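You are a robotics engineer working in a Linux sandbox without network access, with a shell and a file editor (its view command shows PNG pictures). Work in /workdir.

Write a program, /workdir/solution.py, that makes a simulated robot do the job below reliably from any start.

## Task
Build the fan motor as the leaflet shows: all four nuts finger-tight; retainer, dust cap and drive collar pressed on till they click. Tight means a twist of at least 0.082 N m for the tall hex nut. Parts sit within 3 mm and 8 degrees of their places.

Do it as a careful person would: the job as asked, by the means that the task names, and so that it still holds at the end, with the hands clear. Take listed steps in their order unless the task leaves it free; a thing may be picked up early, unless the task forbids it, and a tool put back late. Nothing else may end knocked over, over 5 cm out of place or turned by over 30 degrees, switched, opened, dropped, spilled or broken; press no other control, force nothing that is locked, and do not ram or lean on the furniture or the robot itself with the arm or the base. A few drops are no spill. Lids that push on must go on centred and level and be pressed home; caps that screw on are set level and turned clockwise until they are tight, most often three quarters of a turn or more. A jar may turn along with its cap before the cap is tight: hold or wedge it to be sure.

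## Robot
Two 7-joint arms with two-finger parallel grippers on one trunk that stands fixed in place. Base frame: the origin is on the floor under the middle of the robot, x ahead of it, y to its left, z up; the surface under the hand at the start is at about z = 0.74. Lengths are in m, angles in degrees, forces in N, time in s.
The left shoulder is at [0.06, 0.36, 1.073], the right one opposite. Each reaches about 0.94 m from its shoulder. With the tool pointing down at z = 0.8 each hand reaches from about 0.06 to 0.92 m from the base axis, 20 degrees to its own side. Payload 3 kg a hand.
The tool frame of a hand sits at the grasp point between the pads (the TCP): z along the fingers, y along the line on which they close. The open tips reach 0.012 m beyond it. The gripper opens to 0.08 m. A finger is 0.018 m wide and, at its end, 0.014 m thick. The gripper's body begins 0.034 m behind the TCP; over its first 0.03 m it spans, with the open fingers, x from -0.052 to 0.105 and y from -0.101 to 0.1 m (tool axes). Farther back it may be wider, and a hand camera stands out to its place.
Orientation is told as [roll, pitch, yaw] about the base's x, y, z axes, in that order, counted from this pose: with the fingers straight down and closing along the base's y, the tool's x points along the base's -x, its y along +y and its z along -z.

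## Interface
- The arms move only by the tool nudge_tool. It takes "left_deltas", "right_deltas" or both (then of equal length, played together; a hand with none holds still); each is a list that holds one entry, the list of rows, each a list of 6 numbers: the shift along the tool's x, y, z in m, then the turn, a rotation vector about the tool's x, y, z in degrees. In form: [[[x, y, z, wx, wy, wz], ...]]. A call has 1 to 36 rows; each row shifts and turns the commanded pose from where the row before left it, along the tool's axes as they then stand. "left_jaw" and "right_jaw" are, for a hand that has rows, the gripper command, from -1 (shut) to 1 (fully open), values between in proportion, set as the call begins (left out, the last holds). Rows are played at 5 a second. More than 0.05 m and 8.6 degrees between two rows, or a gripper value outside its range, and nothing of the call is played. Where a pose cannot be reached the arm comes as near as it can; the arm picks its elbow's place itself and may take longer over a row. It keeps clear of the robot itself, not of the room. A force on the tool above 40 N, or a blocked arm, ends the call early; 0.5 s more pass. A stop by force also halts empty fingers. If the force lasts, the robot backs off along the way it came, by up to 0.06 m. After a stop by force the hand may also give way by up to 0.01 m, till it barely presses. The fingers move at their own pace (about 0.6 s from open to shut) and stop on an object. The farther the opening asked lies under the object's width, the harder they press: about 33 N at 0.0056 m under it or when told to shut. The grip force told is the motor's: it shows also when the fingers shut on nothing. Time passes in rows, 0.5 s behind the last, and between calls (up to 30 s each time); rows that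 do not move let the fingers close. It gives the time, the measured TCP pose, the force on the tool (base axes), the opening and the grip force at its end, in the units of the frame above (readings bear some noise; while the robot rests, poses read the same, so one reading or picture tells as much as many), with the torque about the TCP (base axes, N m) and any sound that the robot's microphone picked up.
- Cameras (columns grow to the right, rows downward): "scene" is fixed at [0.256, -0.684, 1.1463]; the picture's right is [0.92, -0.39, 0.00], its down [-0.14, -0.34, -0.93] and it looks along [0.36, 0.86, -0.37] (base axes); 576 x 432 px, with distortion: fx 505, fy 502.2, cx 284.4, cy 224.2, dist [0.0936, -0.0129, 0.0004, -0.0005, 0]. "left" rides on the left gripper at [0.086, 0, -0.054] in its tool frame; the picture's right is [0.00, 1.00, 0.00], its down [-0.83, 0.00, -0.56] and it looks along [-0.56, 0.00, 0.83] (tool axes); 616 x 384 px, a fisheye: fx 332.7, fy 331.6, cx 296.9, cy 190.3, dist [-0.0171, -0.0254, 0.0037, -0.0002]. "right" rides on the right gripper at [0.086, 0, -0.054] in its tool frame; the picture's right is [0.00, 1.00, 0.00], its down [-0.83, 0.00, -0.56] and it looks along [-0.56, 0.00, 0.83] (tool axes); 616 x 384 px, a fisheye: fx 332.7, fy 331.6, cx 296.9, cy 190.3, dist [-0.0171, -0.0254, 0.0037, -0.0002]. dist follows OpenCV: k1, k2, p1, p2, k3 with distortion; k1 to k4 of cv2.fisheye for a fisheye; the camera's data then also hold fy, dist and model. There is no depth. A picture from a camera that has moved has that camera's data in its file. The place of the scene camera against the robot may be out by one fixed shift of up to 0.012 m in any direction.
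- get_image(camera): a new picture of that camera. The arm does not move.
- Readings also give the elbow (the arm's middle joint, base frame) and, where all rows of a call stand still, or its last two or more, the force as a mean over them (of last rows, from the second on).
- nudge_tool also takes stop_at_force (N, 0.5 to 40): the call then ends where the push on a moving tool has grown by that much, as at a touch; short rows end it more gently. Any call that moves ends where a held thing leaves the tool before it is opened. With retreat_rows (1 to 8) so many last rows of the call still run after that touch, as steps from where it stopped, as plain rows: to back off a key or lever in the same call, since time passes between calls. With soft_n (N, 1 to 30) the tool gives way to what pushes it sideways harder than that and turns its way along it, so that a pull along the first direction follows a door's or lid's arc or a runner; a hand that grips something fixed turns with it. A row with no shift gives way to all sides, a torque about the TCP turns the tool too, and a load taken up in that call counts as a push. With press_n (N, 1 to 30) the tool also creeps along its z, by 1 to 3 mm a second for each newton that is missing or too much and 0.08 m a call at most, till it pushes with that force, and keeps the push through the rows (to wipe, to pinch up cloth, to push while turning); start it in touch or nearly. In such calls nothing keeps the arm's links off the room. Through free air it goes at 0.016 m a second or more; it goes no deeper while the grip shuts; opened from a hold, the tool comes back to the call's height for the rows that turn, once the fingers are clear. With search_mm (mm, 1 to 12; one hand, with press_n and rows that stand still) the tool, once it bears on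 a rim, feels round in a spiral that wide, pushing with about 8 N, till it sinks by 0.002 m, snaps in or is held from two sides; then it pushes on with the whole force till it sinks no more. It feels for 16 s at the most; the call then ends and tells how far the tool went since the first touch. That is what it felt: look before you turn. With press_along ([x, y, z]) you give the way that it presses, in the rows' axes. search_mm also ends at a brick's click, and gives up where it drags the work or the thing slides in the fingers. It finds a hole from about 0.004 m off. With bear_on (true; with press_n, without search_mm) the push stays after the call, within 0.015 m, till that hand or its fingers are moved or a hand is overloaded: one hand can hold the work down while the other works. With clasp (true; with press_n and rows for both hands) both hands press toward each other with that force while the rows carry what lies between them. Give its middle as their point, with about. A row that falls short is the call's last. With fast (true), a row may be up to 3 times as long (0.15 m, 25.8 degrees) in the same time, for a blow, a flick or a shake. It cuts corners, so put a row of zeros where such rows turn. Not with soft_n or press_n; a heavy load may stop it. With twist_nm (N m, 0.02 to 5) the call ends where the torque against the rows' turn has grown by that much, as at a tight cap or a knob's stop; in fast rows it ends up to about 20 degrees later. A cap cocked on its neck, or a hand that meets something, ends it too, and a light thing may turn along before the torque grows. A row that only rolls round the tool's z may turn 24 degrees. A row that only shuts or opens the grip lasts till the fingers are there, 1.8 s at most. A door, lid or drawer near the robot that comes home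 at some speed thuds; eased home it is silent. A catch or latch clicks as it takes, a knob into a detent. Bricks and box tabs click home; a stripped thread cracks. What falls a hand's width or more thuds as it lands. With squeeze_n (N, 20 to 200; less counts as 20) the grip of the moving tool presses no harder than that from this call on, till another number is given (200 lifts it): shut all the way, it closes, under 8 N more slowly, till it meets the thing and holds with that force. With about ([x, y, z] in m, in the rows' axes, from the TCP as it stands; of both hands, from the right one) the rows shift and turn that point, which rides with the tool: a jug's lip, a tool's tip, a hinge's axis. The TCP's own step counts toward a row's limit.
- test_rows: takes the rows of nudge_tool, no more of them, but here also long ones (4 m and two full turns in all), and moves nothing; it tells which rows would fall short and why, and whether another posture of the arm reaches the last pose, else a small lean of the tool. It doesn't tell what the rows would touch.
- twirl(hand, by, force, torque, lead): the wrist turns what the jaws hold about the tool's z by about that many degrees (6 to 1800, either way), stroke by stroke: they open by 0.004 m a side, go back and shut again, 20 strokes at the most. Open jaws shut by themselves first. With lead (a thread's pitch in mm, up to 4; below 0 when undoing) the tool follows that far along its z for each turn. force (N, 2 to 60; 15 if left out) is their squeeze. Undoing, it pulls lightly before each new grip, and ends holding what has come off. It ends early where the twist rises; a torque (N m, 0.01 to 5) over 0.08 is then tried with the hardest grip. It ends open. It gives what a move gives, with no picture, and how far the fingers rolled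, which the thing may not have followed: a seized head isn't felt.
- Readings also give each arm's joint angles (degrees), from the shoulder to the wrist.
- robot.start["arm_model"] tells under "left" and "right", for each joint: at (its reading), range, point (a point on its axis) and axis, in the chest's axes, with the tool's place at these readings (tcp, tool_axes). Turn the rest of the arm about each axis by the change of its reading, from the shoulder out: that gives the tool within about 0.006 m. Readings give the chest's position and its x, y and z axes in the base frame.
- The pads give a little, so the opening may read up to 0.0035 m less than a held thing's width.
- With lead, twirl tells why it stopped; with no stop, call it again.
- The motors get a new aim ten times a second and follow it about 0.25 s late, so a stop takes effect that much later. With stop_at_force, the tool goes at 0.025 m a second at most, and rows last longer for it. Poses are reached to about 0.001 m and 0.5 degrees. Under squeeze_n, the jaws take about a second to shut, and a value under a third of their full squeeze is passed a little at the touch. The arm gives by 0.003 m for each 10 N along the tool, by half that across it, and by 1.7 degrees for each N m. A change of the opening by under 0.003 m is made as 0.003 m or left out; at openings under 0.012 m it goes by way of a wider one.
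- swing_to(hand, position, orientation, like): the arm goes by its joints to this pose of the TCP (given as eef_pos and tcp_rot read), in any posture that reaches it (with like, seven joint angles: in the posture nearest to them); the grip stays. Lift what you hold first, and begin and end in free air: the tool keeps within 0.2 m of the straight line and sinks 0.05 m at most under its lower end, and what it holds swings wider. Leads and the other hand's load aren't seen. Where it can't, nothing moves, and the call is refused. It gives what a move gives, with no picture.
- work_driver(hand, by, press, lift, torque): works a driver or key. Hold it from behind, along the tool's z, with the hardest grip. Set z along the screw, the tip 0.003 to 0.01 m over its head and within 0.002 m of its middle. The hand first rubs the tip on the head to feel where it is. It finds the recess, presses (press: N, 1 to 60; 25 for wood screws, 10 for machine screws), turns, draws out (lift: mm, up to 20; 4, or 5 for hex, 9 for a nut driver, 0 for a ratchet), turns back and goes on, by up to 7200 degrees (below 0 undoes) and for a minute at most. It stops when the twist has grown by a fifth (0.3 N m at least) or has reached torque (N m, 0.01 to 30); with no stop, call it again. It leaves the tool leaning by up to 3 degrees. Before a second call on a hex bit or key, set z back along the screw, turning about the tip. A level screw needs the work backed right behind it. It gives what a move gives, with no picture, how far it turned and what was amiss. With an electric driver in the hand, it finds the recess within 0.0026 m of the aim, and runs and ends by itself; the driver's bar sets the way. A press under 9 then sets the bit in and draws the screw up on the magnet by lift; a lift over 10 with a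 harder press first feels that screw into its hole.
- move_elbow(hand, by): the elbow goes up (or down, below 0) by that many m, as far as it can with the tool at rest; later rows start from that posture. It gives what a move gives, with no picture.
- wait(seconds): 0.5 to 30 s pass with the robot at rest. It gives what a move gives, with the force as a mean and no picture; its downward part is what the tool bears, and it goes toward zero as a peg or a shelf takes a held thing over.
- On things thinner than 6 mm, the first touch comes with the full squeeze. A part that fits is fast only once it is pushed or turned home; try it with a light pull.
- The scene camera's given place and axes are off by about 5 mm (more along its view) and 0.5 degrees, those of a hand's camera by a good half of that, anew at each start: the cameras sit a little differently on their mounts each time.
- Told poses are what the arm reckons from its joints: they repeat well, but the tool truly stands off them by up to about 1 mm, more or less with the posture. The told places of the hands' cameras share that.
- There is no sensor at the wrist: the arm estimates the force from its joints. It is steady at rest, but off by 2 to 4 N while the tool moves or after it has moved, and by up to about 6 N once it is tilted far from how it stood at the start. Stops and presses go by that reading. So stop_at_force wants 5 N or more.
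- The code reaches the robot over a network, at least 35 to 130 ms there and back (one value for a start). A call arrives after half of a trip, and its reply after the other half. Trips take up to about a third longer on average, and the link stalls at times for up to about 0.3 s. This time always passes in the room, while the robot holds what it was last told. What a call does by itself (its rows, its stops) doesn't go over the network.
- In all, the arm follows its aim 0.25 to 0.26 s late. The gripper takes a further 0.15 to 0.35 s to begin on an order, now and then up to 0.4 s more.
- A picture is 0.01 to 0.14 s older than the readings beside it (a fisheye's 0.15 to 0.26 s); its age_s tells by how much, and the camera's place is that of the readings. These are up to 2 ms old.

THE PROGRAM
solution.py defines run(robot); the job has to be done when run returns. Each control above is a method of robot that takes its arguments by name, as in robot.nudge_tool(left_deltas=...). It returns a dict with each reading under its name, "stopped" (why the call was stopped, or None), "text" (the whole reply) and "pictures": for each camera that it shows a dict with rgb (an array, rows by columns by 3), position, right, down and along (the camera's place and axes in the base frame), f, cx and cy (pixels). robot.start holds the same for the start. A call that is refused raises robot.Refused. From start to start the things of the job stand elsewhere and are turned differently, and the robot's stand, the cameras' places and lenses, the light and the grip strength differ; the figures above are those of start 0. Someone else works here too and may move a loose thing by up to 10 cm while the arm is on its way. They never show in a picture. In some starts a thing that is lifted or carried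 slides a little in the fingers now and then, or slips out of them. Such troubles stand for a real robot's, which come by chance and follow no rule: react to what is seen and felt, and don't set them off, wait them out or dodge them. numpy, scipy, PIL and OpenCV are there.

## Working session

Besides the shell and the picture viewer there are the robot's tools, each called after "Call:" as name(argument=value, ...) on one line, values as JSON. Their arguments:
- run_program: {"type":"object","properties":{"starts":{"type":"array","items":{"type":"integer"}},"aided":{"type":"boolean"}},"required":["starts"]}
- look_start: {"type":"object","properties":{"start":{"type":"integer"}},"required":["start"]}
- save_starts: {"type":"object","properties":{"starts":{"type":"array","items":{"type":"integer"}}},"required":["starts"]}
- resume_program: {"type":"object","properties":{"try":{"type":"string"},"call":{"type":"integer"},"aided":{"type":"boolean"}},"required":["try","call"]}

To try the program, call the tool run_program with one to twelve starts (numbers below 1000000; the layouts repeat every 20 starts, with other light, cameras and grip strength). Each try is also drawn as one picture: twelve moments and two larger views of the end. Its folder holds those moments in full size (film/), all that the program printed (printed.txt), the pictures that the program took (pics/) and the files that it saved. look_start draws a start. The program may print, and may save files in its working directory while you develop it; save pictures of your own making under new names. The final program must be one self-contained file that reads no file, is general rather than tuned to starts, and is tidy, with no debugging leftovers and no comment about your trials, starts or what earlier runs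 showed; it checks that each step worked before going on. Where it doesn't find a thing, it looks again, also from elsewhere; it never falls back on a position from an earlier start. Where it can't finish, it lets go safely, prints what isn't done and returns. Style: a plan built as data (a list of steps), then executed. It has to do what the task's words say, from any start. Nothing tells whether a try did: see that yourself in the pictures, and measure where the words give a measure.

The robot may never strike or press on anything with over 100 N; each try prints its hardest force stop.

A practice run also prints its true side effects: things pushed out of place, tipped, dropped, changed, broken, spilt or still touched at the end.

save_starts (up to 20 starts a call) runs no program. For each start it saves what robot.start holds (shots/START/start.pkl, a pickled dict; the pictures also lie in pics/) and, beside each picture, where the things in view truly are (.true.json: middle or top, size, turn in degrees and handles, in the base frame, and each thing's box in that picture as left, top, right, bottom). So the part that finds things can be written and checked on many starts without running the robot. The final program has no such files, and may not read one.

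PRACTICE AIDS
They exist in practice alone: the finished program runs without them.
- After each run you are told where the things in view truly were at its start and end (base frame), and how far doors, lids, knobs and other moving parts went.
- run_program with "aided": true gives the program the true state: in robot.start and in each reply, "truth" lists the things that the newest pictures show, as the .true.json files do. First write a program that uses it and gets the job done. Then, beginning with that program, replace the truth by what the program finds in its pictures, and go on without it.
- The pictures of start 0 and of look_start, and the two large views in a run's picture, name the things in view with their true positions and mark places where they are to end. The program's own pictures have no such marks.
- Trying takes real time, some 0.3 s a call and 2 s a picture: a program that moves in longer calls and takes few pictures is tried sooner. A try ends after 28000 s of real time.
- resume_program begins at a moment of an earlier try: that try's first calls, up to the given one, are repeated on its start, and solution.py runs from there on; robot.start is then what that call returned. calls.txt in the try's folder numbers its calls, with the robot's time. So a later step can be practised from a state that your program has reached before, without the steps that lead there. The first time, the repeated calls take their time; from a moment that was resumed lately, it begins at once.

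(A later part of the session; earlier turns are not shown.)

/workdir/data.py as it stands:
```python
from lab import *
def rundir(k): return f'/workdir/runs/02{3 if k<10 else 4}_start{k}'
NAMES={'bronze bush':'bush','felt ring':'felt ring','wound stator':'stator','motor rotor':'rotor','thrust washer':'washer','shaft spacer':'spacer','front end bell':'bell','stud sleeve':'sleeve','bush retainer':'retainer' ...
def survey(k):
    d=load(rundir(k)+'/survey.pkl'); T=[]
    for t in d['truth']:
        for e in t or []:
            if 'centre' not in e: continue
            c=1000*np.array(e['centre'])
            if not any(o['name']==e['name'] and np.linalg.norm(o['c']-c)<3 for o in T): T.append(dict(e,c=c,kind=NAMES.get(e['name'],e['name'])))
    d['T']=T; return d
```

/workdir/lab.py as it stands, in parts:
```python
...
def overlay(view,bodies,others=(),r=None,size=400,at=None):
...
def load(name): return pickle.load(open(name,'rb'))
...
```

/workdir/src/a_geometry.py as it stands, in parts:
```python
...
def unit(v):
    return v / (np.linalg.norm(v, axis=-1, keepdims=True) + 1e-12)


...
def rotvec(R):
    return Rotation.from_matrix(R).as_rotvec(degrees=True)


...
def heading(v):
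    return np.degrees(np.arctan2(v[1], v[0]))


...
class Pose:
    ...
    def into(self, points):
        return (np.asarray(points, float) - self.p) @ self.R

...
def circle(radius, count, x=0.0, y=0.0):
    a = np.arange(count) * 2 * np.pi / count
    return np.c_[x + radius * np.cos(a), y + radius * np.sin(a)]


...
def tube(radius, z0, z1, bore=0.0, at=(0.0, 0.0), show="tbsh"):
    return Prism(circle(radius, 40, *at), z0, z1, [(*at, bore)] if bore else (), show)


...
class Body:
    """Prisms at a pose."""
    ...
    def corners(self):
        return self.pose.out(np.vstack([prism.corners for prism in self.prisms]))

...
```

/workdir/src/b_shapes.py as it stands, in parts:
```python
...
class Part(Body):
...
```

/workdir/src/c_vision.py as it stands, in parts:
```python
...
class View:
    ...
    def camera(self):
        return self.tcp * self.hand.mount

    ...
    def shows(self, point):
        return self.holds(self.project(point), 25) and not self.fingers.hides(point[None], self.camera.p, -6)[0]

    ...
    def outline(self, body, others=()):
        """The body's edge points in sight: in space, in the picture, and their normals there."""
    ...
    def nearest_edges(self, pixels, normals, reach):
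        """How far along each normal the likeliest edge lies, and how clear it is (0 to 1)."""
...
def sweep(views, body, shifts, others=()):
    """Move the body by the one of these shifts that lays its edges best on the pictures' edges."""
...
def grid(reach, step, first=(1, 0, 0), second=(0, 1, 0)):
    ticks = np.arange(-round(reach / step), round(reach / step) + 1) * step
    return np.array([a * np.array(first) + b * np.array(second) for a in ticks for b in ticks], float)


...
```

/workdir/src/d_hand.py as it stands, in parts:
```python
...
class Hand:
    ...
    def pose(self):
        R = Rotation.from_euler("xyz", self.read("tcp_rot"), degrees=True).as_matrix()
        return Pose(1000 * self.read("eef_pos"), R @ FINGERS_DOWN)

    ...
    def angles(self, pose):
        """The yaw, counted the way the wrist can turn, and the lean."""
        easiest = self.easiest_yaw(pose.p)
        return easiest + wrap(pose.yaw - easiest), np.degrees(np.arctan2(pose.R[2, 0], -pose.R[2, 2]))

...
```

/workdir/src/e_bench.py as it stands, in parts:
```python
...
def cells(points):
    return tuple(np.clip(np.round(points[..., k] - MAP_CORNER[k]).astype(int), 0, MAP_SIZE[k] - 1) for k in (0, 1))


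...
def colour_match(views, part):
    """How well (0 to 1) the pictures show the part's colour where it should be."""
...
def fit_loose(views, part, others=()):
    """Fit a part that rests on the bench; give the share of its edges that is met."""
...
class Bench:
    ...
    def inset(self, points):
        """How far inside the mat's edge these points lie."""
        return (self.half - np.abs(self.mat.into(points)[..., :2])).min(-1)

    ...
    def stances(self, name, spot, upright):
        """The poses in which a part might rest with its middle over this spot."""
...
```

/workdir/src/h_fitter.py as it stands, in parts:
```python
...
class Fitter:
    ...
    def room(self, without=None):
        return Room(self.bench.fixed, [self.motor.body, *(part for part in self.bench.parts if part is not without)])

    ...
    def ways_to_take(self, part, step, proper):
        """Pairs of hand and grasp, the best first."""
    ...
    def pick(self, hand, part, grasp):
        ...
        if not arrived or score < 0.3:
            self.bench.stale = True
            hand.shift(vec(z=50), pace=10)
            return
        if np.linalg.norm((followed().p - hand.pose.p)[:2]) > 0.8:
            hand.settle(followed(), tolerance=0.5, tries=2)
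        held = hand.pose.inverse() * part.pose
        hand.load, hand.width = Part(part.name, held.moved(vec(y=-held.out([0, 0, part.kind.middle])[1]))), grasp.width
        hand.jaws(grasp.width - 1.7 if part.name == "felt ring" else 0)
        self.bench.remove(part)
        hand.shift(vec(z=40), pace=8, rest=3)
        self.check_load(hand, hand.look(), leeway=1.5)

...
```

View /workdir/runs/030_start2/ov01.jpg

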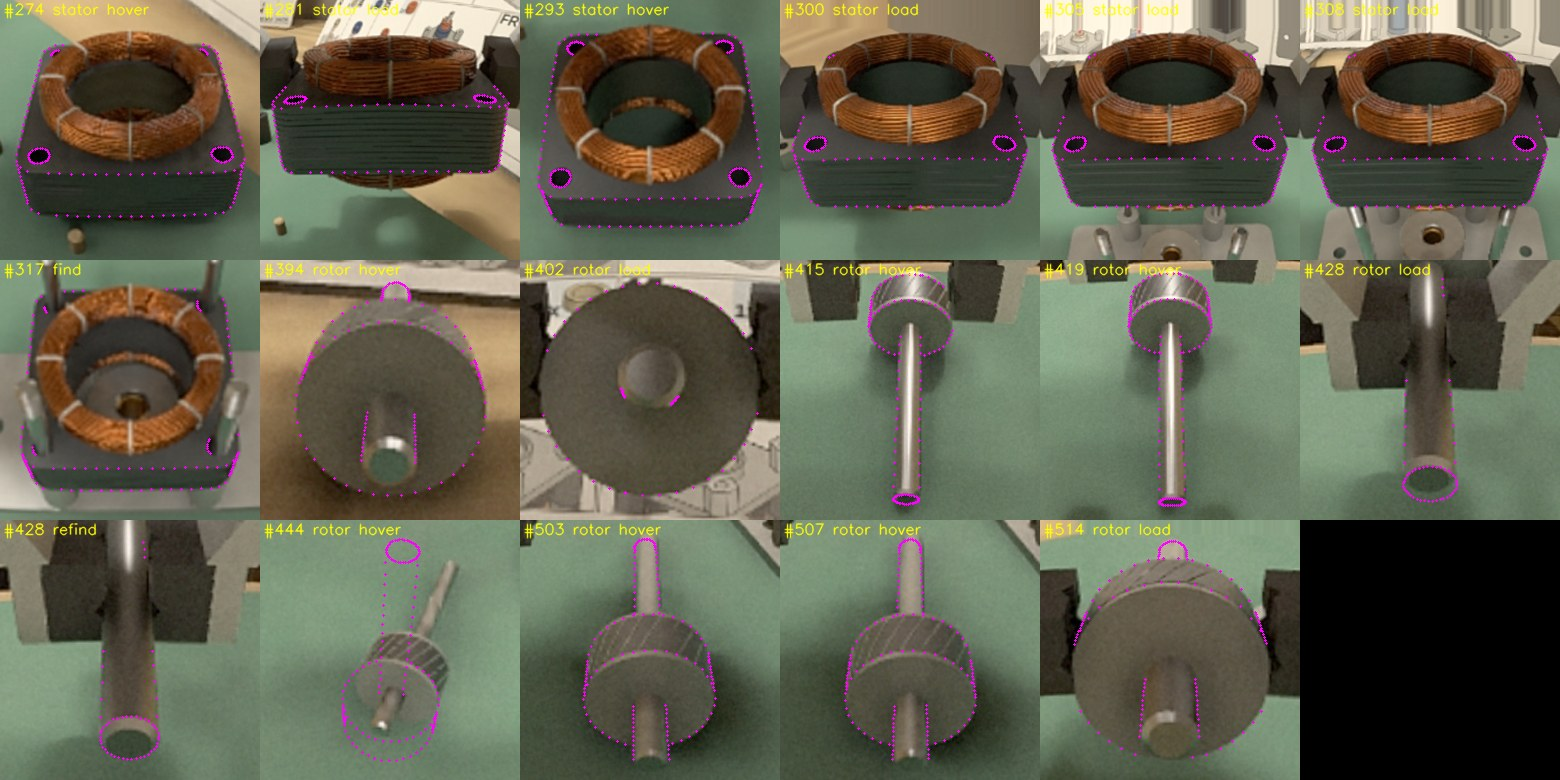

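```bash
cd /workdir; cat > t9.py <<'E'
from lab import *
ims=[]
for f in sorted(glob.glob('runs/030_start*/vw/*_refind.pkl')):
    v,b,o=load(f); g=glob.glob(f.replace('_refind','_*_load'))[0]; v,b0,o=load(g)
    p,q=b0[0],b[0]
    print(f,p.name,v.tcp.into(p.middle),v.tcp.into(q.middle),rotvec(q.pose.R@p.pose.R.T)@v.tcp.R)
    r=int(np.ptp(v.outline(p)[1],axis=0).max()/2+10)
    ims.append(np.vstack([overlay(v,[],r=r,size=260,at=p.middle),overlay(v,[p],r=r,size=260,at=p.middle),overlay(v,[q],r=r,size=260,at=p.middle)]))
cv2.imwrite('x.png',np.hstack(ims[:7])[:,:,::-1])
E
python3 t9.py; for k in 1 2 3 4 5 6; do grep '^load' runs/030_start$k/log.txt | awk '{n=($2=="felt")?4:3; printf "%s:%s ", $2, $n}'; echo; done
```

```text
runs/030_start2/vw/130_refind.pkl bush [-1.55  0.08 13.2 ] [-3.14 -0.06 15.29] [-0.01  5.47  0.01]
runs/030_start2/vw/428_refind.pkl rotor [-42.5    0.39   5.94] [-45.22   0.13  14.92] [-0.01  5.9   0.26]
runs/030_start3/vw/1034_refind.pkl sleeve [-0.19 -0.09 12.02] [2.68 0.11 9.16] [-0.09  3.69  0.4 ]
runs/030_start4/vw/307_refind.pkl spacer [ 0.69 -0.06 10.49] [3.59 0.44 8.9 ] [0.04 7.41 0.23]
runs/030_start4/vw/440_refind.pkl sleeve [ 1.45  0.02 12.67] [4.59 0.06 9.6 ] [ 0.04 -2.93  0.78]
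runs/030_start4/vw/629_refind.pkl nut [ 1.17  0.5  10.86] [ 0.12  0.46 11.72] [0.08 0.15 0.43]
runs/030_start5/vw/808_refind.pkl collar [-2.22  0.14  9.83] [ 1.81 -0.02  7.24] [ 0.04  2.08 -0.01]
runs/030_start5/vw/827_refind.pkl collar [-1.63  0.05 10.04] [-14.1   -0.06   5.44] [-0.18 30.07  0.59]
runs/030_start5/vw/905_refind.pkl collar [-2.08  0.2  10.02] [2.96 0.04 6.78] [-0.04  2.51  0.03]
bush:0.78 bush:0.87 bush:0.81 felt:0.69 felt:0.72 felt:0.66 retainer:0.69 retainer:0.7 retainer:0.6 stator:0.83 stator:0.79 stator:0.78 rotor:0.83 rotor:0.72 rotor:0.68 washer:0.69 washer:0.75 spacer:0.77 spacer:0.8 sleeve:0.67 sleeve:0.72 sleeve:0.68 sleeve:0.85 sleeve:0.93 sleeve:0.86 sleeve:0.82 sleeve:0.83 sleeve:0.88 sleeve:0.73 sleeve:0.75 sleeve:0.71 bell:0.81 
bush:0.72 bush:0.66 bush:0.74 bush:0.5 bush:0.77 bush:0.86 bush:0.6 felt:0.68 felt:0.57 felt:0.63 retainer:0.67 retainer:0.71 retainer:0.72 retainer:0.64 stator:0.83 stator:0.79 stator:0.82 stator:0.8 rotor:0.96 rotor:0.49 rotor:0.67 
bush:0.69 bush:0.71 bush:0.67 felt:0.55 felt:0.66 felt:0.64 retainer:0.66 retainer:0.68 retainer:0.74 stator:0.52 stator:0.84 stator:0.81 stator:0.8 rotor:0.77 rotor:0.77 rotor:0.64 washer:0.68 washer:0.56 spacer:0.73 spacer:0.51 spacer:0.67 sleeve:0.62 sleeve:0.68 sleeve:0.66 sleeve:0.73 sleeve:0.6 sleeve:0.88 sleeve:0.68 sleeve:0.64 sleeve:0.57 sleeve:0.63 sleeve:0.59 sleeve:0.67 sleeve:0.52 sleeve:0.87 sleeve:0.91 sleeve:0.89 sleeve:0.93 sleeve:0.93 sleeve:0.95 sleeve:0.44 sleeve:0.88 sleeve:0.94 sleeve:0.9 sleeve:0.97 
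bush:0.58 bush:0.83 bush:0.86 bush:0.75 felt:0.85 felt:0.77 felt:0.84 retainer:0.69 retainer:0.63 retainer:0.62 stator:0.74 stator:0.8 stator:0.8 rotor:0.69 rotor:0.71 rotor:0.71 washer:0.67 washer:0.74 spacer:0.47 spacer:0.51 spacer:0.76 spacer:0.78 sleeve:0.88 sleeve:0.9 sleeve:0.83 sleeve:0.94 sleeve:0.64 sleeve:0.89 sleeve:0.89 sleeve:0.86 sleeve:0.67 sleeve:0.72 sleeve:0.79 sleeve:0.64 sleeve:0.6 sleeve:0.63 bell:0.67 bell:0.74 bell:0.63 nut:0.81 nut:0.88 nut:0.93 nut:0.94 nut:0.89 nut:0.94 nut:0.86 nut:0.91 nut:0.88 nut:0.97 nut:1.0 nut:0.68 nut:0.95 nut:0.84 nut:0.9 bush:0.61 bush:0.83 bush:0.73 felt:0.65 felt:0.6 felt:0.61 cap:0.92 cap:0.7 collar:0.85 collar:0.78 collar:0.68 
bush:0.87 bush:0.82 bush:0.68 felt:0.62 felt:0.63 felt:0.63 retainer:0.69 retainer:0.64 retainer:0.66 stator:0.85 stator:0.82 stator:0.8 rotor:0.7 rotor:0.71 rotor:0.68 washer:0.74 washer:0.76 spacer:0.69 spacer:0.82 sleeve:0.89 sleeve:0.7 sleeve:0.65 sleeve:0.79 sleeve:0.72 sleeve:0.71 sleeve:0.8 sleeve:0.77 sleeve:0.66 sleeve:0.67 sleeve:0.84 sleeve:0.81 bell:0.62 bell:0.62 bell:0.63 nut:0.62 nut:0.89 nut:0.98 nut:0.9 nut:0.52 nut:0.82 nut:0.96 nut:0.98 nut:0.89 nut:0.93 nut:0.92 nut:0.97 nut:0.84 nut:0.97 nut:0.95 bush:0.87 bush:0.88 bush:0.6 felt:0.76 felt:0.86 felt:0.79 cap:0.83 cap:0.84 collar:0.52 collar:0.71 collar:0.69 collar:0.63 collar:0.72 collar:0.71 
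bush:0.78 bush:0.72 bush:0.53 felt:0.64 felt:0.69 felt:0.64 retainer:0.81 retainer:0.62 retainer:0.56 retainer:0.65 stator:0.71 stator:0.73 stator:0.75 rotor:0.81 rotor:0.75 rotor:0.68 washer:0.54 washer:0.65 spacer:0.77 spacer:0.67 sleeve:0.75 
```

View /workdir/x.png

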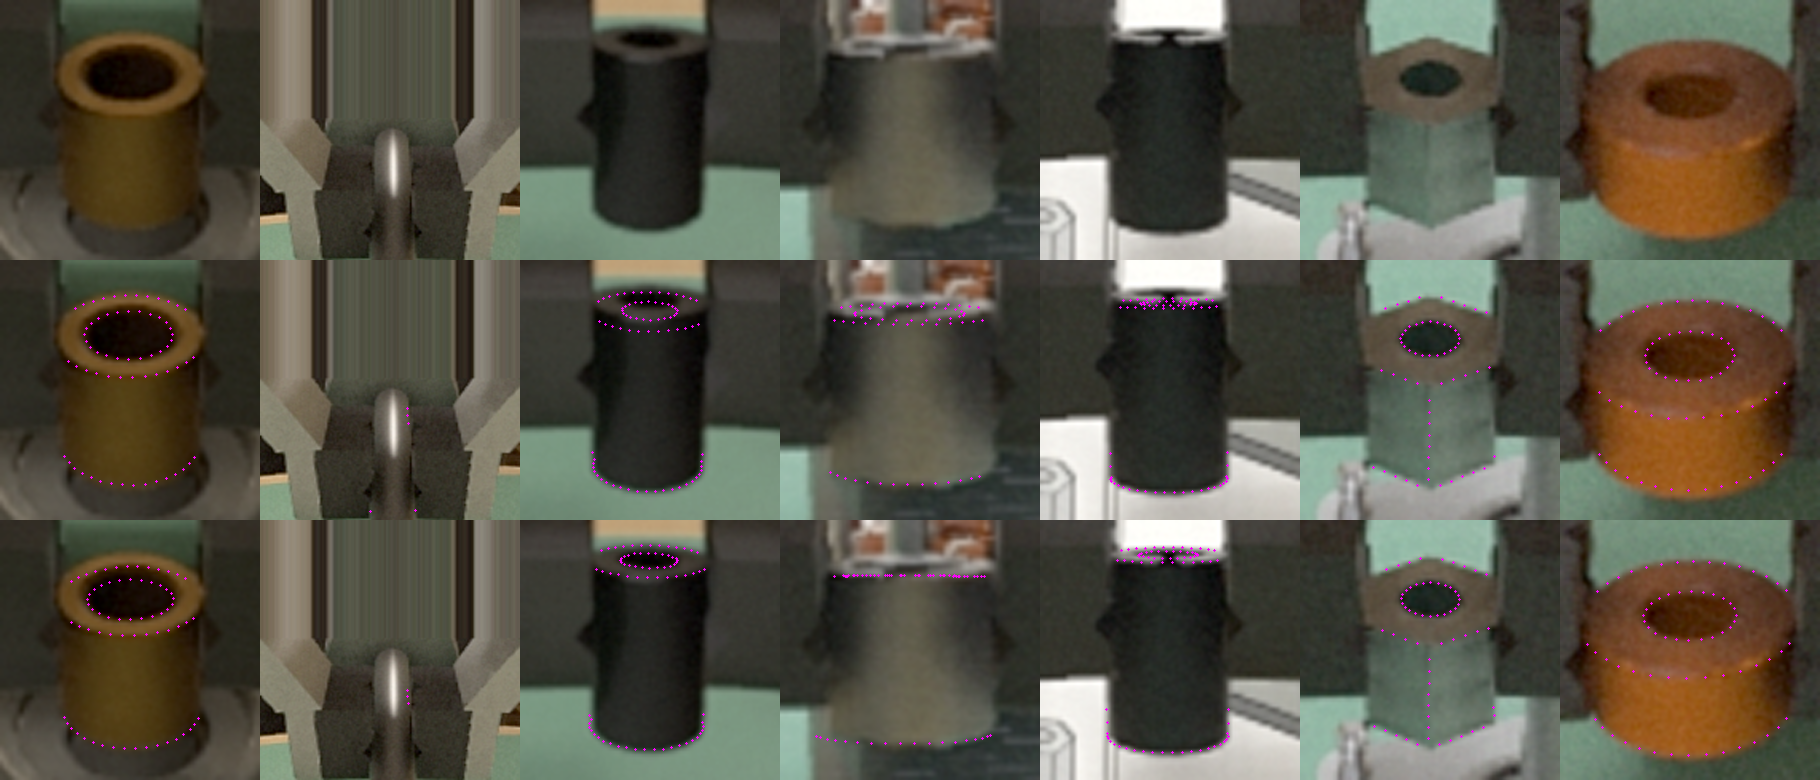

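```bash
cd /workdir; sed -n '/STEP collar/,$p' runs/030_start5/log.txt | grep -v '^   \[ov' | cut -c1-150 | head -75; grep -h 'slid' runs/030_start*/log.txt | awk '{for(i=1;i<=NF;i++) if($i=="slid") print $(i+1), $(i+3)}' | sort -n | tail -22 | tr '\n' ';'; ls runs/030_start5/ov*
```

```text
STEP collar 773 1128.7 03:05:56
CK 19 772
CHOICE collar [774.76 -13.72 752.26] 0 right [  0. -20.] False -1.3
 #775 r  [638.2, 100.6, 885.8] [0.2, 0.0, -0.1] F [-1.1, -3.0, -0.3] Mz -0.11 o 36.4 0.1  
 #776 r  [771.8, -13.7, 884.3] [0.3, -19.8, -0.1] F [-1.2, -2.7, 0.6] Mz -0.12 o 33.3 0.1 {'right_jaw': -0.15} 
 #777 r  [772.4, -14.6, 815.4] [0.2, -20.0, -0.2] F [0.5, -3.9, 3.8] Mz 0.16 o 33.3 0.1  
 #778 r  [771.8, -12.9, 818.1] [0.2, -20.0, -0.2] F [1.2, -5.3, 3.4] Mz 0.12 o 33.3 0.1  
hover 0.84 [ 1.32 -0.79  0.  ] [-0.   -0.    0.29]
 #780 r  [772.7, -13.7, 812.2] [0.2, -19.9, -0.2] F [1.6, -3.3, 2.5] Mz 0.1 o 33.3 0.0  
 #781 r  [773.1, -13.6, 763.0] [0.2, -20.0, -0.2] F [-1.2, -4.1, 5.2] Mz 0.19 o 33.3 0.3 {'stop_at_force': 9} 
 #782 r  [772.8, -13.6, 763.0] [0.2, -19.9, -0.2] F [0.7, -3.7, 3.8] Mz 0.16 o 33.3 0.1  
 #783 r  [773.3, -14.8, 763.1] [0.1, -20.0, -0.2] F [1.0, -3.5, 3.3] Mz 0.02 o 33.3 0.5  
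down 0.7 [ 1.31 -0.78  0.  ] [ 2.82  0.29 15.83]
 #785 r  [773.2, -15.0, 763.1] [0.1, -20.0, -0.1] F [0.7, -4.1, 4.4] Mz 0.14 o 18.8 30.8 {'right_jaw': -1.0} 
 #786 r  [772.9, -14.3, 802.0] [0.1, -20.0, -0.1] F [-1.2, -1.0, 1.4] Mz -0.01 o 18.8 30.3  
load collar 0.52 slid 0.34 swung 0.6 [ 2.56  0.03 15.83] opening 18.8 30.3 True
PUT [661.   -79.5  752.25] 0 [  0. -21.]
 #789 r  [772.8, -14.6, 815.2] [0.1, -19.9, -0.1] F [2.1, -2.6, 0.4] Mz 0.07 o 18.8 31.4  
 #790 r  [657.8, -80.1, 814.8] [0.3, -20.3, -0.1] F [2.1, -1.8, 1.7] Mz 0.14 o 18.8 31.5  
 #791 r  [658.1, -79.6, 784.7] [0.3, -20.3, -0.1] F [1.0, -2.2, 2.7] Mz 0.2 o 18.8 31.1  
 #792 r  [657.2, -79.5, 767.3] [0.3, -20.3, -0.1] F [1.0, -3.9, 1.9] Mz -0.1 o 18.8 31.2 {'stop_at_force': 6} 
 #793 r  [657.5, -79.2, 763.1] [0.3, -20.3, -0.1] F [0.8, -2.9, 4.3] Mz 0.12 o 18.8 31.4 {'stop_at_force': 5} 
 #794 r  [657.3, -79.2, 763.1] [0.3, -20.3, -0.1] F [0.8, -2.5, 2.0] Mz 0.13 o 18.8 31.1  
 #795 r  [657.3, -79.2, 763.2] [0.3, -20.3, -0.1] F [0.8, -2.6, 1.4] Mz 0.19 o 31.9 0.1 {'right_jaw': -0.2} 
 #796 r  [657.5, -79.9, 803.1] [0.3, -20.3, -0.1] F [-0.1, -2.8, 2.1] Mz 0.0 o 31.9 0.0  
CHOICE collar [661.   -79.5  752.25] 0 right [0. 0.] True 0.0
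 #798 r  [660.3, -79.8, 816.5] [0.3, 0.2, 0.0] F [-1.3, -1.8, -0.7] Mz -0.04 o 35.0 0.1 {'right_jaw': -0.15} 
 #799 r  [660.6, -79.3, 816.7] [0.3, 0.0, 0.0] F [-1.4, -2.6, -0.3] Mz -0.04 o 35.0 0.1  
hover 0.96 [-2.3   0.59  0.  ] [ 0.   -0.   -0.83]
 #801 r  [658.8, -78.9, 812.5] [0.3, 0.0, 0.0] F [-0.9, -1.5, 1.4] Mz -0.06 o 35.0 0.1  
 #802 r  [658.3, -78.4, 761.8] [0.3, 0.1, 0.0] F [-0.1, -2.7, 2.9] Mz 0.12 o 35.0 0.1 {'stop_at_force': 9} 
 #803 r  [658.4, -78.3, 762.0] [0.3, 0.0, 0.0] F [-2.5, -2.4, 1.3] Mz -0.01 o 35.0 0.0  
 #804 r  [658.2, -78.9, 762.1] [0.3, 0.0, 0.0] F [0.0, -1.0, 1.9] Mz -0.07 o 35.0 0.1  
down 0.65 [-2.15  0.65  0.01] [-0.65 -0.03 14.84]
 #806 r  [658.2, -78.9, 762.1] [0.3, 0.0, 0.0] F [0.0, -1.0, 1.9] Mz -0.07 o 18.8 30.8 {'right_jaw': -1.0} 
 #807 r  [658.6, -79.5, 802.3] [0.3, 0.0, 0.0] F [1.3, -0.7, 0.4] Mz -0.19 o 18.8 31.4  
load collar 0.71 slid 1.52 swung -1.8 [-2.38  0.11 14.83] opening 18.8 31.4 False
REFIND 0.89 [ 1.84 -0.05 12.24] r[   1.12 -179.72   -0.53]
PUT [661.   -99.5  752.25] 0 [ 0. -0.]
 #810 r  [662.9, -99.8, 794.7] [0.3, 0.0, 0.0] F [-0.7, 0.1, 0.9] Mz 0.03 o 18.8 31.1  
 #811 r  [662.6, -100.2, 781.9] [0.3, 0.0, 0.0] F [1.1, -1.3, 0.5] Mz 0.06 o 18.8 30.5  
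 #812 r  [662.5, -99.8, 764.4] [0.3, 0.1, 0.0] F [0.9, -2.2, 3.4] Mz -0.06 o 18.8 30.9 {'stop_at_force': 6} 
 #813 r  [662.7, -99.6, 761.8] [0.3, 0.1, 0.0] F [1.1, -1.2, 3.7] Mz 0.09 o 18.8 31.2 {'stop_at_force': 5} ["stopped in row 9 (right hand): the force 
 #814 r  [662.8, -99.6, 761.8] [0.3, 0.0, 0.0] F [1.0, -1.3, 3.8] Mz 0.09 o 18.8 30.8  
 #815 r  [662.8, -99.6, 761.8] [0.3, 0.0, 0.0] F [1.2, -1.3, 3.7] Mz 0.09 o 31.9 0.1 {'right_jaw': -0.2} 
 #816 r  [662.6, -99.8, 801.0] [0.3, 0.1, 0.0] F [0.2, -3.2, -1.0] Mz 0.06 o 31.9 0.1  
CHOICE collar [661.   -99.5  752.25] 0 right [0. 0.] True 0.0
 #818 r  [661.3, -99.8, 817.2] [0.3, 0.0, 0.0] F [0.0, -1.8, -0.3] Mz -0.03 o 34.7 0.1 {'right_jaw': -0.15} 
 #819 r  [661.3, -99.8, 817.1] [0.3, 0.0, 0.0] F [0.0, -1.8, -0.4] Mz -0.02 o 34.7 0.1  
hover 0.93 [ 2.04 -0.15  0.  ] [ 0.   -0.   -4.44]
 #821 r  [663.2, -100.2, 812.0] [0.3, 0.0, 0.0] F [0.6, -3.0, 1.0] Mz -0.08 o 34.7 0.0  
 #822 r  [663.2, -99.9, 762.2] [0.3, 0.1, 0.0] F [-1.9, -3.3, 2.4] Mz -0.02 o 34.7 0.0 {'stop_at_force': 9} 
 #823 r  [663.2, -99.9, 762.3] [0.3, 0.0, 0.0] F [-0.3, -2.0, 0.3] Mz 0.05 o 34.7 0.1  
down 0.62 [ 2.2  -0.11  0.01] [ 0.    0.22 15.04]
 #825 r  [663.2, -99.9, 762.3] [0.3, 0.0, 0.0] F [-0.2, -2.0, 0.4] Mz 0.05 o 18.8 31.3 {'right_jaw': -1.0} 
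 #826 r  [663.0, -100.3, 802.5] [0.3, 0.0, 0.0] F [-1.3, -1.6, 0.2] Mz -0.01 o 18.8 31.0  
load collar 0.69 slid 1.57 swung -1.8 [-1.78  0.02 15.03] opening 18.8 31.0 False
REFIND 0.86 [-11.73  -0.06   9.84] r[  17.63 -150.81   -4.46]
PUT [661.   -99.5  752.25] 0 [ 0. -4.]
 #829 r  [646.6, -99.8, 795.4] [0.2, -4.2, 0.0] F [0.3, -4.4, 0.4] Mz -0.1 o 18.8 31.1  
 #830 r  [646.8, -99.5, 782.8] [0.2, -4.2, 0.0] F [0.7, -2.5, 2.2] Mz 0.24 o 18.8 30.9  
 #831 r  [646.3, -99.8, 766.1] [0.2, -4.2, 0.0] F [0.4, -1.8, 1.8] Mz 0.22 o 18.8 31.3 {'stop_at_force': 6} 
 #832 r  [646.6, -99.5, 762.5] [0.2, -4.1, 0.0] F [0.6, -2.4, 2.1] Mz 0.05 o 18.8 31.4 {'stop_at_force': 5} ["stopped in row 10 (right hand): the forc
 #833 r  [646.7, -99.5, 762.6] [0.2, -4.1, 0.0] F [0.5, -2.3, 2.0] Mz 0.05 o 18.8 30.7  
 #834 r  [646.7, -99.5, 762.6] [0.2, -4.2, 0.0] F [0.5, -2.4, 2.1] Mz 0.06 o 31.9 0.1 {'right_jaw': -0.2} 
 #835 r  [646.6, -99.6, 802.2] [0.2, -4.2, 0.0] F [1.7, -1.3, 1.1] Mz 0.02 o 31.9 0.2  
CHOICE collar [661.   -99.5  752.25] 0 right [0. 0.] True 0.0
 #837 r  [661.7, -100.0, 816.7] [0.3, 0.1, -0.1] F [-0.5, -1.7, -0.5] Mz 0.06 o 34.7 0.0 {'right_jaw': -0.15} 
 #838 r  [661.7, -100.0, 816.7] [0.3, 0.1, -0.1] F [-0.5, -1.6, -0.5] Mz 0.07 o 34.7 0.1  
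hover 0.39 [-7.45 -0.73  0.  ] [-0.    0.   -1.09]
 #840 r  [517.0, -70.3, 899.7] [0.2, 19.9, 0.0] F [-0.1, -2.6, -2.5] Mz -0.05 o 19.9 0.1 {'right_jaw': -0.5} 
 #841 r  [516.9, -69.8, 899.8] [0.2, 20.1, 0.1] F [0.0, -2.2, -2.2] Mz 0.03 o 19.9 0.1  
 #843 r  [627.0, -69.1, 899.5] [0.1, 10.4, 0.2] F [0.7, -1.0, 0.5] Mz 0.01 o 19.9 0.0 {'right_jaw': -0.5} 
 #844 r  [627.1, -69.6, 899.5] [0.1, 10.3, 0.1] F [1.2, -0.2, 0.0] Mz 0.08 o 19.9 0.0  
 #846 r  [716.7, -69.5, 899.0] [0.1, 0.4, 0.2] F [0.0, -1.4, 0.1] Mz -0.09 o 19.9 0.2 {'right_jaw': -0.5} 
0.82 1.4;0.84 -2.3;0.84 2.5;0.85 -0.9;0.86 0.5;0.97 2.4;0.99 2.3;1.05 2.6;1.06 2.1;1.14 -0.3;1.14 0.8;1.15 -1.4;1.2 -1.1;1.22 0.9;1.23 -1.4;1.27 2.3;1.3 -0.1;1.32 -0.7;1.52 -0.5;1.52 -1.8;1.57 -1.8;2.01 -1.1;runs/030_start5/ov00.jpg
runs/030_start5/ov01.jpg
runs/030_start5/ov02.jpg
runs/030_start5/ov03.jpg
runs/030_start5/ov04.jpg
runs/030_start5/ov05.jpg
```

```bash
cd /workdir; cat > t10.py <<'E'
from lab import *
from multiprocessing import Pool
cv2.setNumThreads(1)
START={'retainer':(14.85,.3,9.6,5.05),'cap':(14.85,.5,9.6,4.7),'felt ring':(11.6,.5,8.6,7.4),'washer':(9.4,.3,3.4,4.4),'collar':(9.95,.4,9.1,4.2),'bush':(7,.4,13.5,4.1),'spacer':(7,.4,13.1,4.4),'sleeve':(5.9,.4,18.4,2.75)}
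def one(name):
    V=[]
    for tag in('hover','load'):
        fs=sorted(glob.glob(f'runs/030_start*/vw/*_{name.replace(" ","_")}_{tag}.pkl')+glob.glob(f'runs/02[789]_start*/vw/*_{name.replace(" ","_")}_{tag}.pkl'))
        fs=fs[::max(1,len(fs)//14)]
        for f in fs:
            v,b,o=load(f)
            if b[0].pose.tilt<4: V.append((tag,v,b[0].pose))
    def score(d,split=False):
        S={'hover':[],'load':[]}
        for tag,v,P in V:
            b=Body([tube(*d)],P); fit([v],b,(1.5,1.5,0.03,.3,.3,.01),reaches=(3,2,1.5))
            _,px,n=v.outline(b); m,w=v.nearest_edges(px,n,1.75)
            S[tag].append(np.mean(np.minimum(2*w,1)*np.exp(-(m/0.7)**2)))
        return (np.mean(S['hover']),np.mean(S['load'])) if split else np.mean(S['hover'])+np.mean(S['load'])
    d=list(START[name]); s0=score(d,True); best=sum(s0)
    for step in(.4,.2,.1):
        for _ in range(2):
            for i in(2,0,3):
                for sg in(1,-1):
                    e=list(d); e[i]+=sg*step; s=score(e)
                    if s>best: best,d=s,e; break
    return name,len(V),np.round(s0,2),np.round(score(d,True),2),START[name],np.round(d,2)
with Pool(2) as P:
    for r in P.imap(one,START): print(*r,flush=True)
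E
time python3 t10.py
```

```text
retainer 32 [0.66 0.57] [0.68 0.56] (14.85, 0.3, 9.6, 5.05) [14.85  0.3   9.6   4.75]
cap 6 [0.71 0.71] [0.76 0.71] (14.85, 0.5, 9.6, 4.7) [14.85  0.5   9.7   4.9 ]
felt ring 30 [0.72 0.5 ] [0.78 0.52] (11.6, 0.5, 8.6, 7.4) [11.5  0.5  8.6  7.3]
washer 18 [0.65 0.56] [0.71 0.58] (9.4, 0.3, 3.4, 4.4) [9.4 0.3 3.4 4.8]
collar 16 [0.63 0.56] [0.7  0.77] (9.95, 0.4, 9.1, 4.2) [10.05  0.4   9.7   4.1 ]
bush 31 [0.74 0.62] [0.76 0.61] (7, 0.4, 13.5, 4.1) [ 6.9  0.4 13.6  4.1]
spacer 26 [0.71 0.55] [0.77 0.67] (7, 0.4, 13.1, 4.4) [ 7.1  0.4 13.1  4.1]
sleeve 37 [0.71 0.66] [0.71 0.68] (5.9, 0.4, 18.4, 2.75) [ 5.9   0.4  18.5   2.75]
real	0m21.998s
user	0m36.628s
sys	0m0.417s
```

```bash
cd /workdir; cat > t11.py <<'E'
from lab import *
class FR: start=load('shots/0/start.pkl')
F=Fitter(FR); ims=[]
for k in (2,3,5):
    views,F.bench,F.motor=load(f'runs/030_start3/survey{k}.pkl')
    p=next(p for p in F.bench.parts if p.name=='spacer')
    print(k,p.middle,heading(p.pose.R[:,2]),p.pose.tilt,F.bench.inset(p.middle),F.bench.mat.p,F.bench.half)
    W=F.ways_to_take(p,PLAN[6],False); print(len(W),[(h.name,np.round(h.angles(g.pose)),round(g.cost,1)) for h,g in W[:4]])
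    i,j=cells(p.middle); H=F.room(p).heights[i-60:i+60,j-60:j+60]
    im=cv2.applyColorMap(np.uint8(np.clip((H-736)*8,0,255)),cv2.COLORMAP_JET); im=cv2.resize(im,(400,400),interpolation=0)
    for c in p.corners[::3]: cv2.circle(im,(int((cells(c)[1]-j+60.5)*10/3),int((cells(c)[0]-i+60.5)*10/3)),1,(255,255,255),-1)
    v=min((v for v in views if v.shows(p.middle)),key=lambda v:np.linalg.norm(v.camera.p-p.middle))
    ims.append(np.vstack([im[::-1,::-1],overlay(v,[p],r=50)[:,:,::-1]]))
cv2.imwrite('x.png',np.hstack(ims))
E
python3 t11.py
```

```text
2 [461.26 438.21 745.48] 83.76699197670979 90.00051311832955 -15.243857205703364 [650.5  150.   746.49] [174.  389.5]
0 []
3 [460.75 436.91 745.48] 85.80365080910465 90.0001398058628 -15.750144935036303 [650.5  150.   746.49] [174.  389.5]
0 []
5 [462.09 436.71 745.49] 176.83691796411858 89.99907070806785 -14.414239002738668 [650.5  150.   746.49] [174.  389.5]
192 [('left', array([ -3., -25.]), np.float64(2.2)), ('left', array([ -3., -20.]), np.float64(3.2)), ('left', array([ -3., -25.]), np.float64(4.4)), ('left', array([ -3., -20.]), np.float64(4.5))]
```

View /workdir/x.png

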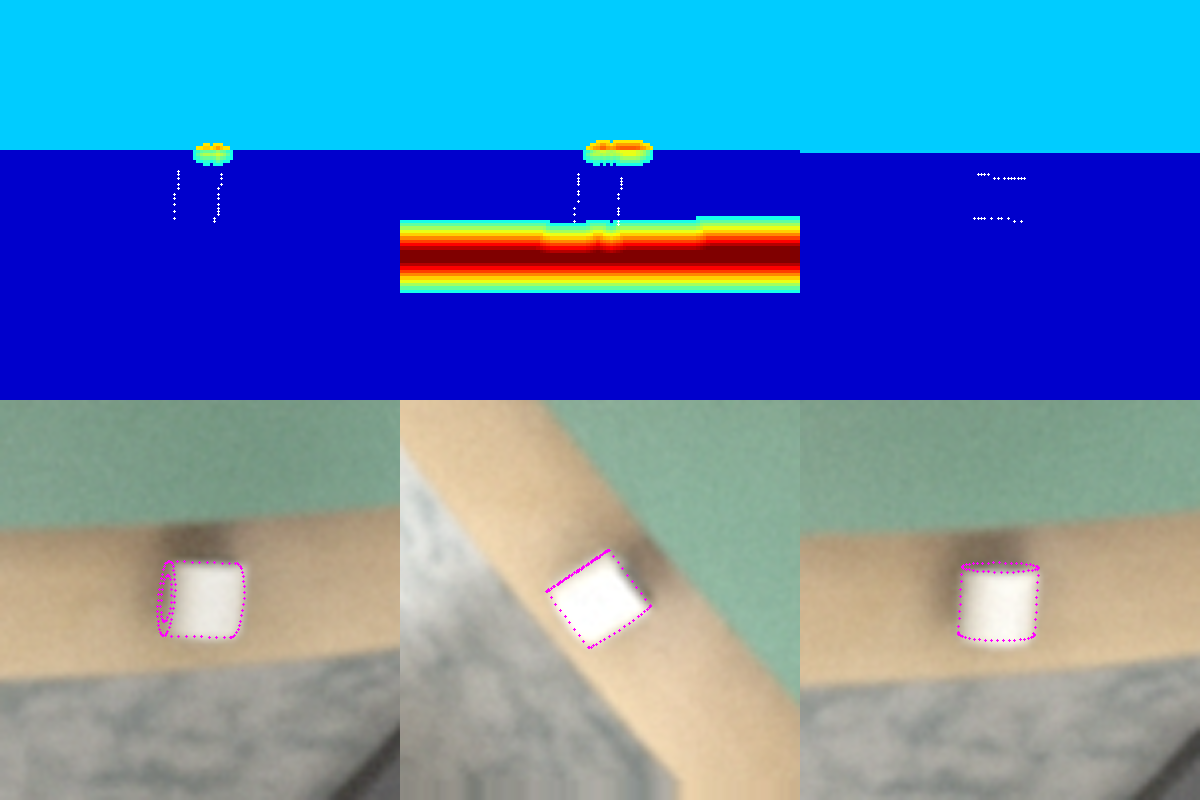

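```bash
cd /workdir; cat t1.py; ls v | head -50 | tr '\n' ' '; python3 - <<'E'
from data import *
for k in range(20):
    d=survey(k); print(k,[(t['kind'],t['c'].round().tolist(),t.get('turn'),t.get('tilt')) for t in d['T'] if t['kind'] not in NAMES.values()][:3], )
    if k==0: print(d['T'][0])
    if k>2: break
E
```

```text
from data import *
from collections import Counter
def one(k):
    d=load(f'v/s{k}.pkl'); t=time.time(); B=Bench(*find_mat(d['views'],748)); B.survey(d['views'],{n:K.count for n,K in KINDS.items()})
    c=Counter(p.name for p in B.parts); miss={n:K.count-c[n] for n,K in KINDS.items() if K.count-c[n]}; bad=[]
    for T in d['T']:
        e=[(np.linalg.norm((p.pose.out([0,0,53.5]) if p.name=='rotor' else p.middle)[:2]-T['c'][:2]),p) for p in B.parts if p.name==T['kind']]
        if not e: continue
        dist,p=min(e,key=lambda a:a[0])
        if dist>2.5 or abs(p.pose.tilt-(T.get('tilt') or 0))>6: bad.append((T['kind'],T['c'].round().tolist(),T.get('tilt'),round(dist,1),round(p.pose.tilt)))
    dump(f'v/b{k}.pkl',B)
    return f"{k} {time.time()-t:.0f}s miss {miss} bad {bad} low {[(p.name,round(p.score,2),p.middle.round().tolist(),round(p.pose.tilt)) for p in B.parts if p.score<.62 or p.pose.tilt>3]}"
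if __name__=='__main__':
    from multiprocessing import Pool
    cv2.setNumThreads(1)
    with Pool(2) as P:
        for r in P.imap(one,[int(a) for a in sys.argv[1:]] or range(20)): print(r,flush=True)
005.png 006.png a.png b.png b0.pkl b1.pkl b10.pkl b11.pkl b12.pkl b13.pkl b14.pkl b15.pkl b16.pkl b17.pkl b18.pkl b19.pkl b2.pkl b3.pkl b4.pkl b5.pkl b6.pkl b7.pkl b8.pkl b9.pkl g.png o.txt s0.pkl s1.pkl s10.pkl s11.pkl s12.pkl s13.pkl s14.pkl s15.pkl s16.pkl s17.pkl s18.pkl s19.pkl s2.pkl s3.pkl s4.pkl s5.pkl s6.pkl s7.pkl s8.pkl s9.pkl t.png 0 []
{'name': 'bronze bush', 'centre': [0.531, 0.106, 0.755], 'size': [0.014, 0.014, 0.014], 'yaw': -109.0, 'tilt': 0, 'foot_top_z': [0.748, 0.762], 'c': array([531., 106., 755.]), 'kind': 'bush'}
1 []
2 []
3 []
```

```bash
cd /workdir; cat > t12.py <<'E'
from lab import *
for k in (1,2,3,4,5):
    views,B,M=load(f'runs/030_start3/survey{k}.pkl')
    spot=np.array([461.,437]); point=vec(*spot,750)
    V=sorted((v for v in views if v.shows(point)),key=lambda v:np.linalg.norm(v.camera.p-point))
    print(k,[(int(np.linalg.norm(v.camera.p-point)),int(np.degrees(np.arccos(unit(v.camera.p-point)[2])))) for v in V])
    for eyes in (3,5):
        R=[]
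        for pose in B.stances('spacer',spot,False):
            p=Part('spacer',pose); s=sweep(V[:2],p,grid(7,1)); f=fit_loose(V[:eyes],p); R.append((round(f,2),round(float(s),2),int(heading(p.pose.R[:,2])%180),round(colour_match(V[:eyes],p),2)))
        print('   ',eyes,sorted(R)[::-1][:6])
E
python3 t12.py
```

```text
1 [(241, 15), (265, 28), (373, 51)]
    3 [(0.52, 0.62, 80, 1.0), (0.51, 0.67, 86, 1.0), (0.51, 0.59, 0, 1.0), (0.5, 0.63, 98, 1.0), (0.48, 0.7, 178, 1.0), (0.47, 0.67, 177, 1.0)]
    5 [(0.52, 0.62, 80, 1.0), (0.51, 0.67, 86, 1.0), (0.51, 0.59, 0, 1.0), (0.5, 0.63, 98, 1.0), (0.48, 0.7, 178, 1.0), (0.47, 0.67, 177, 1.0)]
2 [(241, 16), (261, 27), (370, 51)]
    3 [(0.49, 0.63, 83, 1.0), (0.47, 0.66, 81, 1.0), (0.46, 0.59, 172, 1.0), (0.44, 0.6, 105, 1.0), (0.43, 0.59, 4, 1.0), (0.41, 0.72, 0, 1.0)]
    5 [(0.49, 0.63, 83, 1.0), (0.47, 0.66, 81, 1.0), (0.46, 0.59, 172, 1.0), (0.44, 0.6, 105, 1.0), (0.43, 0.59, 4, 1.0), (0.41, 0.72, 0, 1.0)]
3 [(239, 15), (290, 37), (325, 47), (412, 55)]
    3 [(0.57, 0.68, 85, 1.0), (0.55, 0.61, 86, 1.0), (0.51, 0.61, 85, 1.0), (0.5, 0.56, 88, 1.0), (0.47, 0.56, 79, 1.0), (0.47, 0.55, 175, 1.0)]
    5 [(0.52, 0.61, 87, 1.0), (0.51, 0.68, 85, 1.0), (0.49, 0.57, 11, 1.0), (0.48, 0.61, 83, 1.0), (0.47, 0.68, 2, 1.0), (0.47, 0.55, 178, 1.0)]
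4 [(262, 27), (298, 42)]
    3 [(0.54, 0.63, 82, 1.0), (0.53, 0.64, 165, 1.0), (0.52, 0.69, 164, 1.0), (0.52, 0.69, 164, 1.0), (0.51, 0.65, 164, 1.0), (0.51, 0.64, 83, 1.0)]
    5 [(0.54, 0.63, 82, 1.0), (0.53, 0.64, 165, 1.0), (0.52, 0.69, 164, 1.0), (0.52, 0.69, 164, 1.0), (0.51, 0.65, 164, 1.0), (0.51, 0.64, 83, 1.0)]
5 [(241, 16), (262, 27), (368, 51)]
    3 [(0.52, 0.65, 0, 1.0), (0.51, 0.72, 179, 1.0), (0.49, 0.68, 178, 1.0), (0.49, 0.57, 170, 1.0), (0.48, 0.58, 1, 1.0), (0.47, 0.62, 82, 1.0)]
    5 [(0.52, 0.65, 0, 1.0), (0.51, 0.72, 179, 1.0), (0.49, 0.68, 178, 1.0), (0.49, 0.57, 170, 1.0), (0.48, 0.58, 1, 1.0), (0.47, 0.62, 82, 1.0)]
```

```bash
cd /workdir; grep -h '^calibrate' runs/030_start*/log.txt runs/02[6789]_start*/log.txt | cut -c1-170; python3 - <<'E'
from data import *
for k in range(20):
    d=survey(k); print(k,sorted(set(t['foot_top_z'][0] for t in d['T'] if 'foot_top_z' in t)),end='; ')
E
for k in 1 2 3 4 5 6; do grep -h '^lowered\|^STEP' runs/030_start$k/log.txt | head -14 | grep -A1 'STEP \(bush\|stator\|rotor\)' | grep lowered | tr '\n' ' '; echo; done
```

```text
calibrate right base 0.82 [536.99  50.52 747.84] r[-0.11  0.03  0.03] [ 0.14  1.48 -1.22] [ 2.2   0.49 -0.83] r[ 0.05 -0.2  -0.05]
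calibrate left base 0.83 [536.71  49.52 747.62] r[-0.    0.13  0.09] [-1.88  2.1   5.02] [ 0.67 -1.92  5.5 ] r[-0.12  0.45 -0.04]
calibrate left base 0.83 [686.96 -49.54 747.34] r[  0.26  -0.13 179.96] [-0.03  0.98  3.8 ] [ 0.68 -2.87  3.67] r[-0.1   0.1   0.03]
calibrate right base 0.82 [686.21 -49.55 747.58] r[  0.39  -0.05 179.84] [-1.52  0.69 -0.93] [-0.37  1.52  0.19] r[-0.04  0.3   0.35]
calibrate right bell 0.84 [677.15   0.06 755.06] r[-0.01  0.12  0.1 ] [-2.39  2.78  0.57] [2.29 0.61 2.34] r[-0.25  0.17 -0.22]
calibrate left base 0.74 [686.36 150.37 746.49] r[  0.35  -0.26 179.7 ] [ 1.93  0.97 -1.96] [ 1.81 -1.95 -2.27] r[-0.34 -0.27  0.4 ]
calibrate right base 0.82 [636.93   0.27 747.52] r[  0.12   0.08 179.98] [-2.83  0.82 -2.75] [ 1.28  2.94 -0.31] r[-0.2  -0.13 -0.07]
calibrate left base 0.84 [636.85   0.09 747.34] r[  -0.3     0.16 -179.9 ] [ 2.04 -0.27 -0.65] [-0.69 -2.57 -1.41] r[-0.31  0.14  0.08]
calibrate right base 0.84 [636.94 100.71 748.06] r[  -0.13   -0.02 -179.95] [ 1.07 -2.01 -0.31] [-2.33 -1.19 -0.6 ] r[-0.08  0.1  -0.06]
calibrate left base 0.82 [636.69 100.35 747.25] r[  -0.27    0.1  -179.88] [ 0.96  0.37 -0.3 ] [-0.1  -0.56 -0.55] r[0.07 0.12 0.31]
calibrate right bell 0.87 [626.44  -0.48 754.8 ] r[-0.03 -0.08 90.26] [ 2.44  2.88 -3.62] [ 1.63 -0.98 -3.75] r[-0.23  0.38 -0.18]
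calibrate left base 0.79 [636.82 149.59 747.99] r[  -0.39   -0.02 -179.93] [1.55 2.17 4.82] [ 1.94 -5.32  3.45] r[-0.36  0.07 -0.2 ]
calibrate right base 0.85 [636.84 100.25 747.72] r[  -0.05   -0.21 -179.79] [-2.9  -0.75 -0.68] [-1.22  1.78  1.34] r[-0.25  0.16 -0.29]
calibrate left base 0.76 [636.7   99.94 748.24] r[  -0.19    0.11 -179.85] [-2.39  2.54  0.39] [2.25 1.5  1.85] r[-0.04  0.09  0.04]
0 [0.748, 0.755, 0.756]; 1 [0.748, 0.755, 0.756]; 2 [0.726, 0.739, 0.748, 0.755, 0.756]; 3 [0.737, 0.74, 0.748, 0.755, 0.756]; 4 [0.74, 0.748, 0.755, 0.756]; 5 [0.74, 0.748, 0.755, 0.756]; 6 [0.74, 0.748, 0.755, 0.756]; 7 [0.748, 0.755, 0.756]; 8 [0.74, 0.748, 0.755, 0.756]; 9 [0.74, 0.748, 0.755, 0.756]; 10 [0.74, 0.748, 0.755, 0.756]; 11 [0.737, 0.74, 0.748, 0.755, 0.756]; 12 [0.738, 0.748, 0.755, 0.756]; 13 [0.748, 0.755, 0.756]; 14 [0.737, 0.748, 0.755, 0.756]; 15 [0.74, 0.748, 0.755, 0.756]; 16 [0.74, 0.748, 0.755, 0.756]; 17 [0.748, 0.755, 0.756]; 18 [0.737, 0.738, 0.74, 0.748, 0.755, 0.756]; 19 [0.737, 0.74, 0.748, 0.755, 0.756]; lowered [-0.92 -0.14  0.59] [ 1.3 -1.3  6.2] False lowered [-0.21 -0.56  0.6 ] [ 0.1 -1.1 -1.6] True lowered [ 0.29 -0.79 -0.07] [1.4 0.8 3.2] False 
lowered [-0.08  0.47  0.29] [-2.  -3.5  4.5] False lowered [-0.05  0.06  0.52] [ 0.2 -1.6 -1.7] True 
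lowered [ 0.64  0.11 -0.2 ] [-0.9  0.6  4. ] False lowered [ 0.22 -0.48  0.64] [ 0.8 -0.3 -0.8] True lowered [ 0.92 -0.41  0.21] [1.8 0.7 0.7] True 
lowered [ 0.36 -0.28 -0.  ] [-0.5  0.5  4.3] False lowered [ 0.08 -0.36  0.69] [ 0.1 -0.5 -2.3] True lowered [-0.16 -0.31  0.32] [0.3 0.4 4.6] False 
lowered [-0.16  0.35  0.21] [-0.3  0.   0.3] True lowered [0.74 0.29 0.59] [ 0.3  0.3 -1.6] True lowered [ 0.34  0.31 -0.17] [0.1 0.1 4.1] False 
lowered [ 0.28 -0.18  0.2 ] [-0.7  1.4  5.2] False lowered [0.13 0.48 0.7 ] [ 0.   1.  -3.2] True lowered [0.82 0.24 0.22] [0.5 1.6 2.4] True 
```

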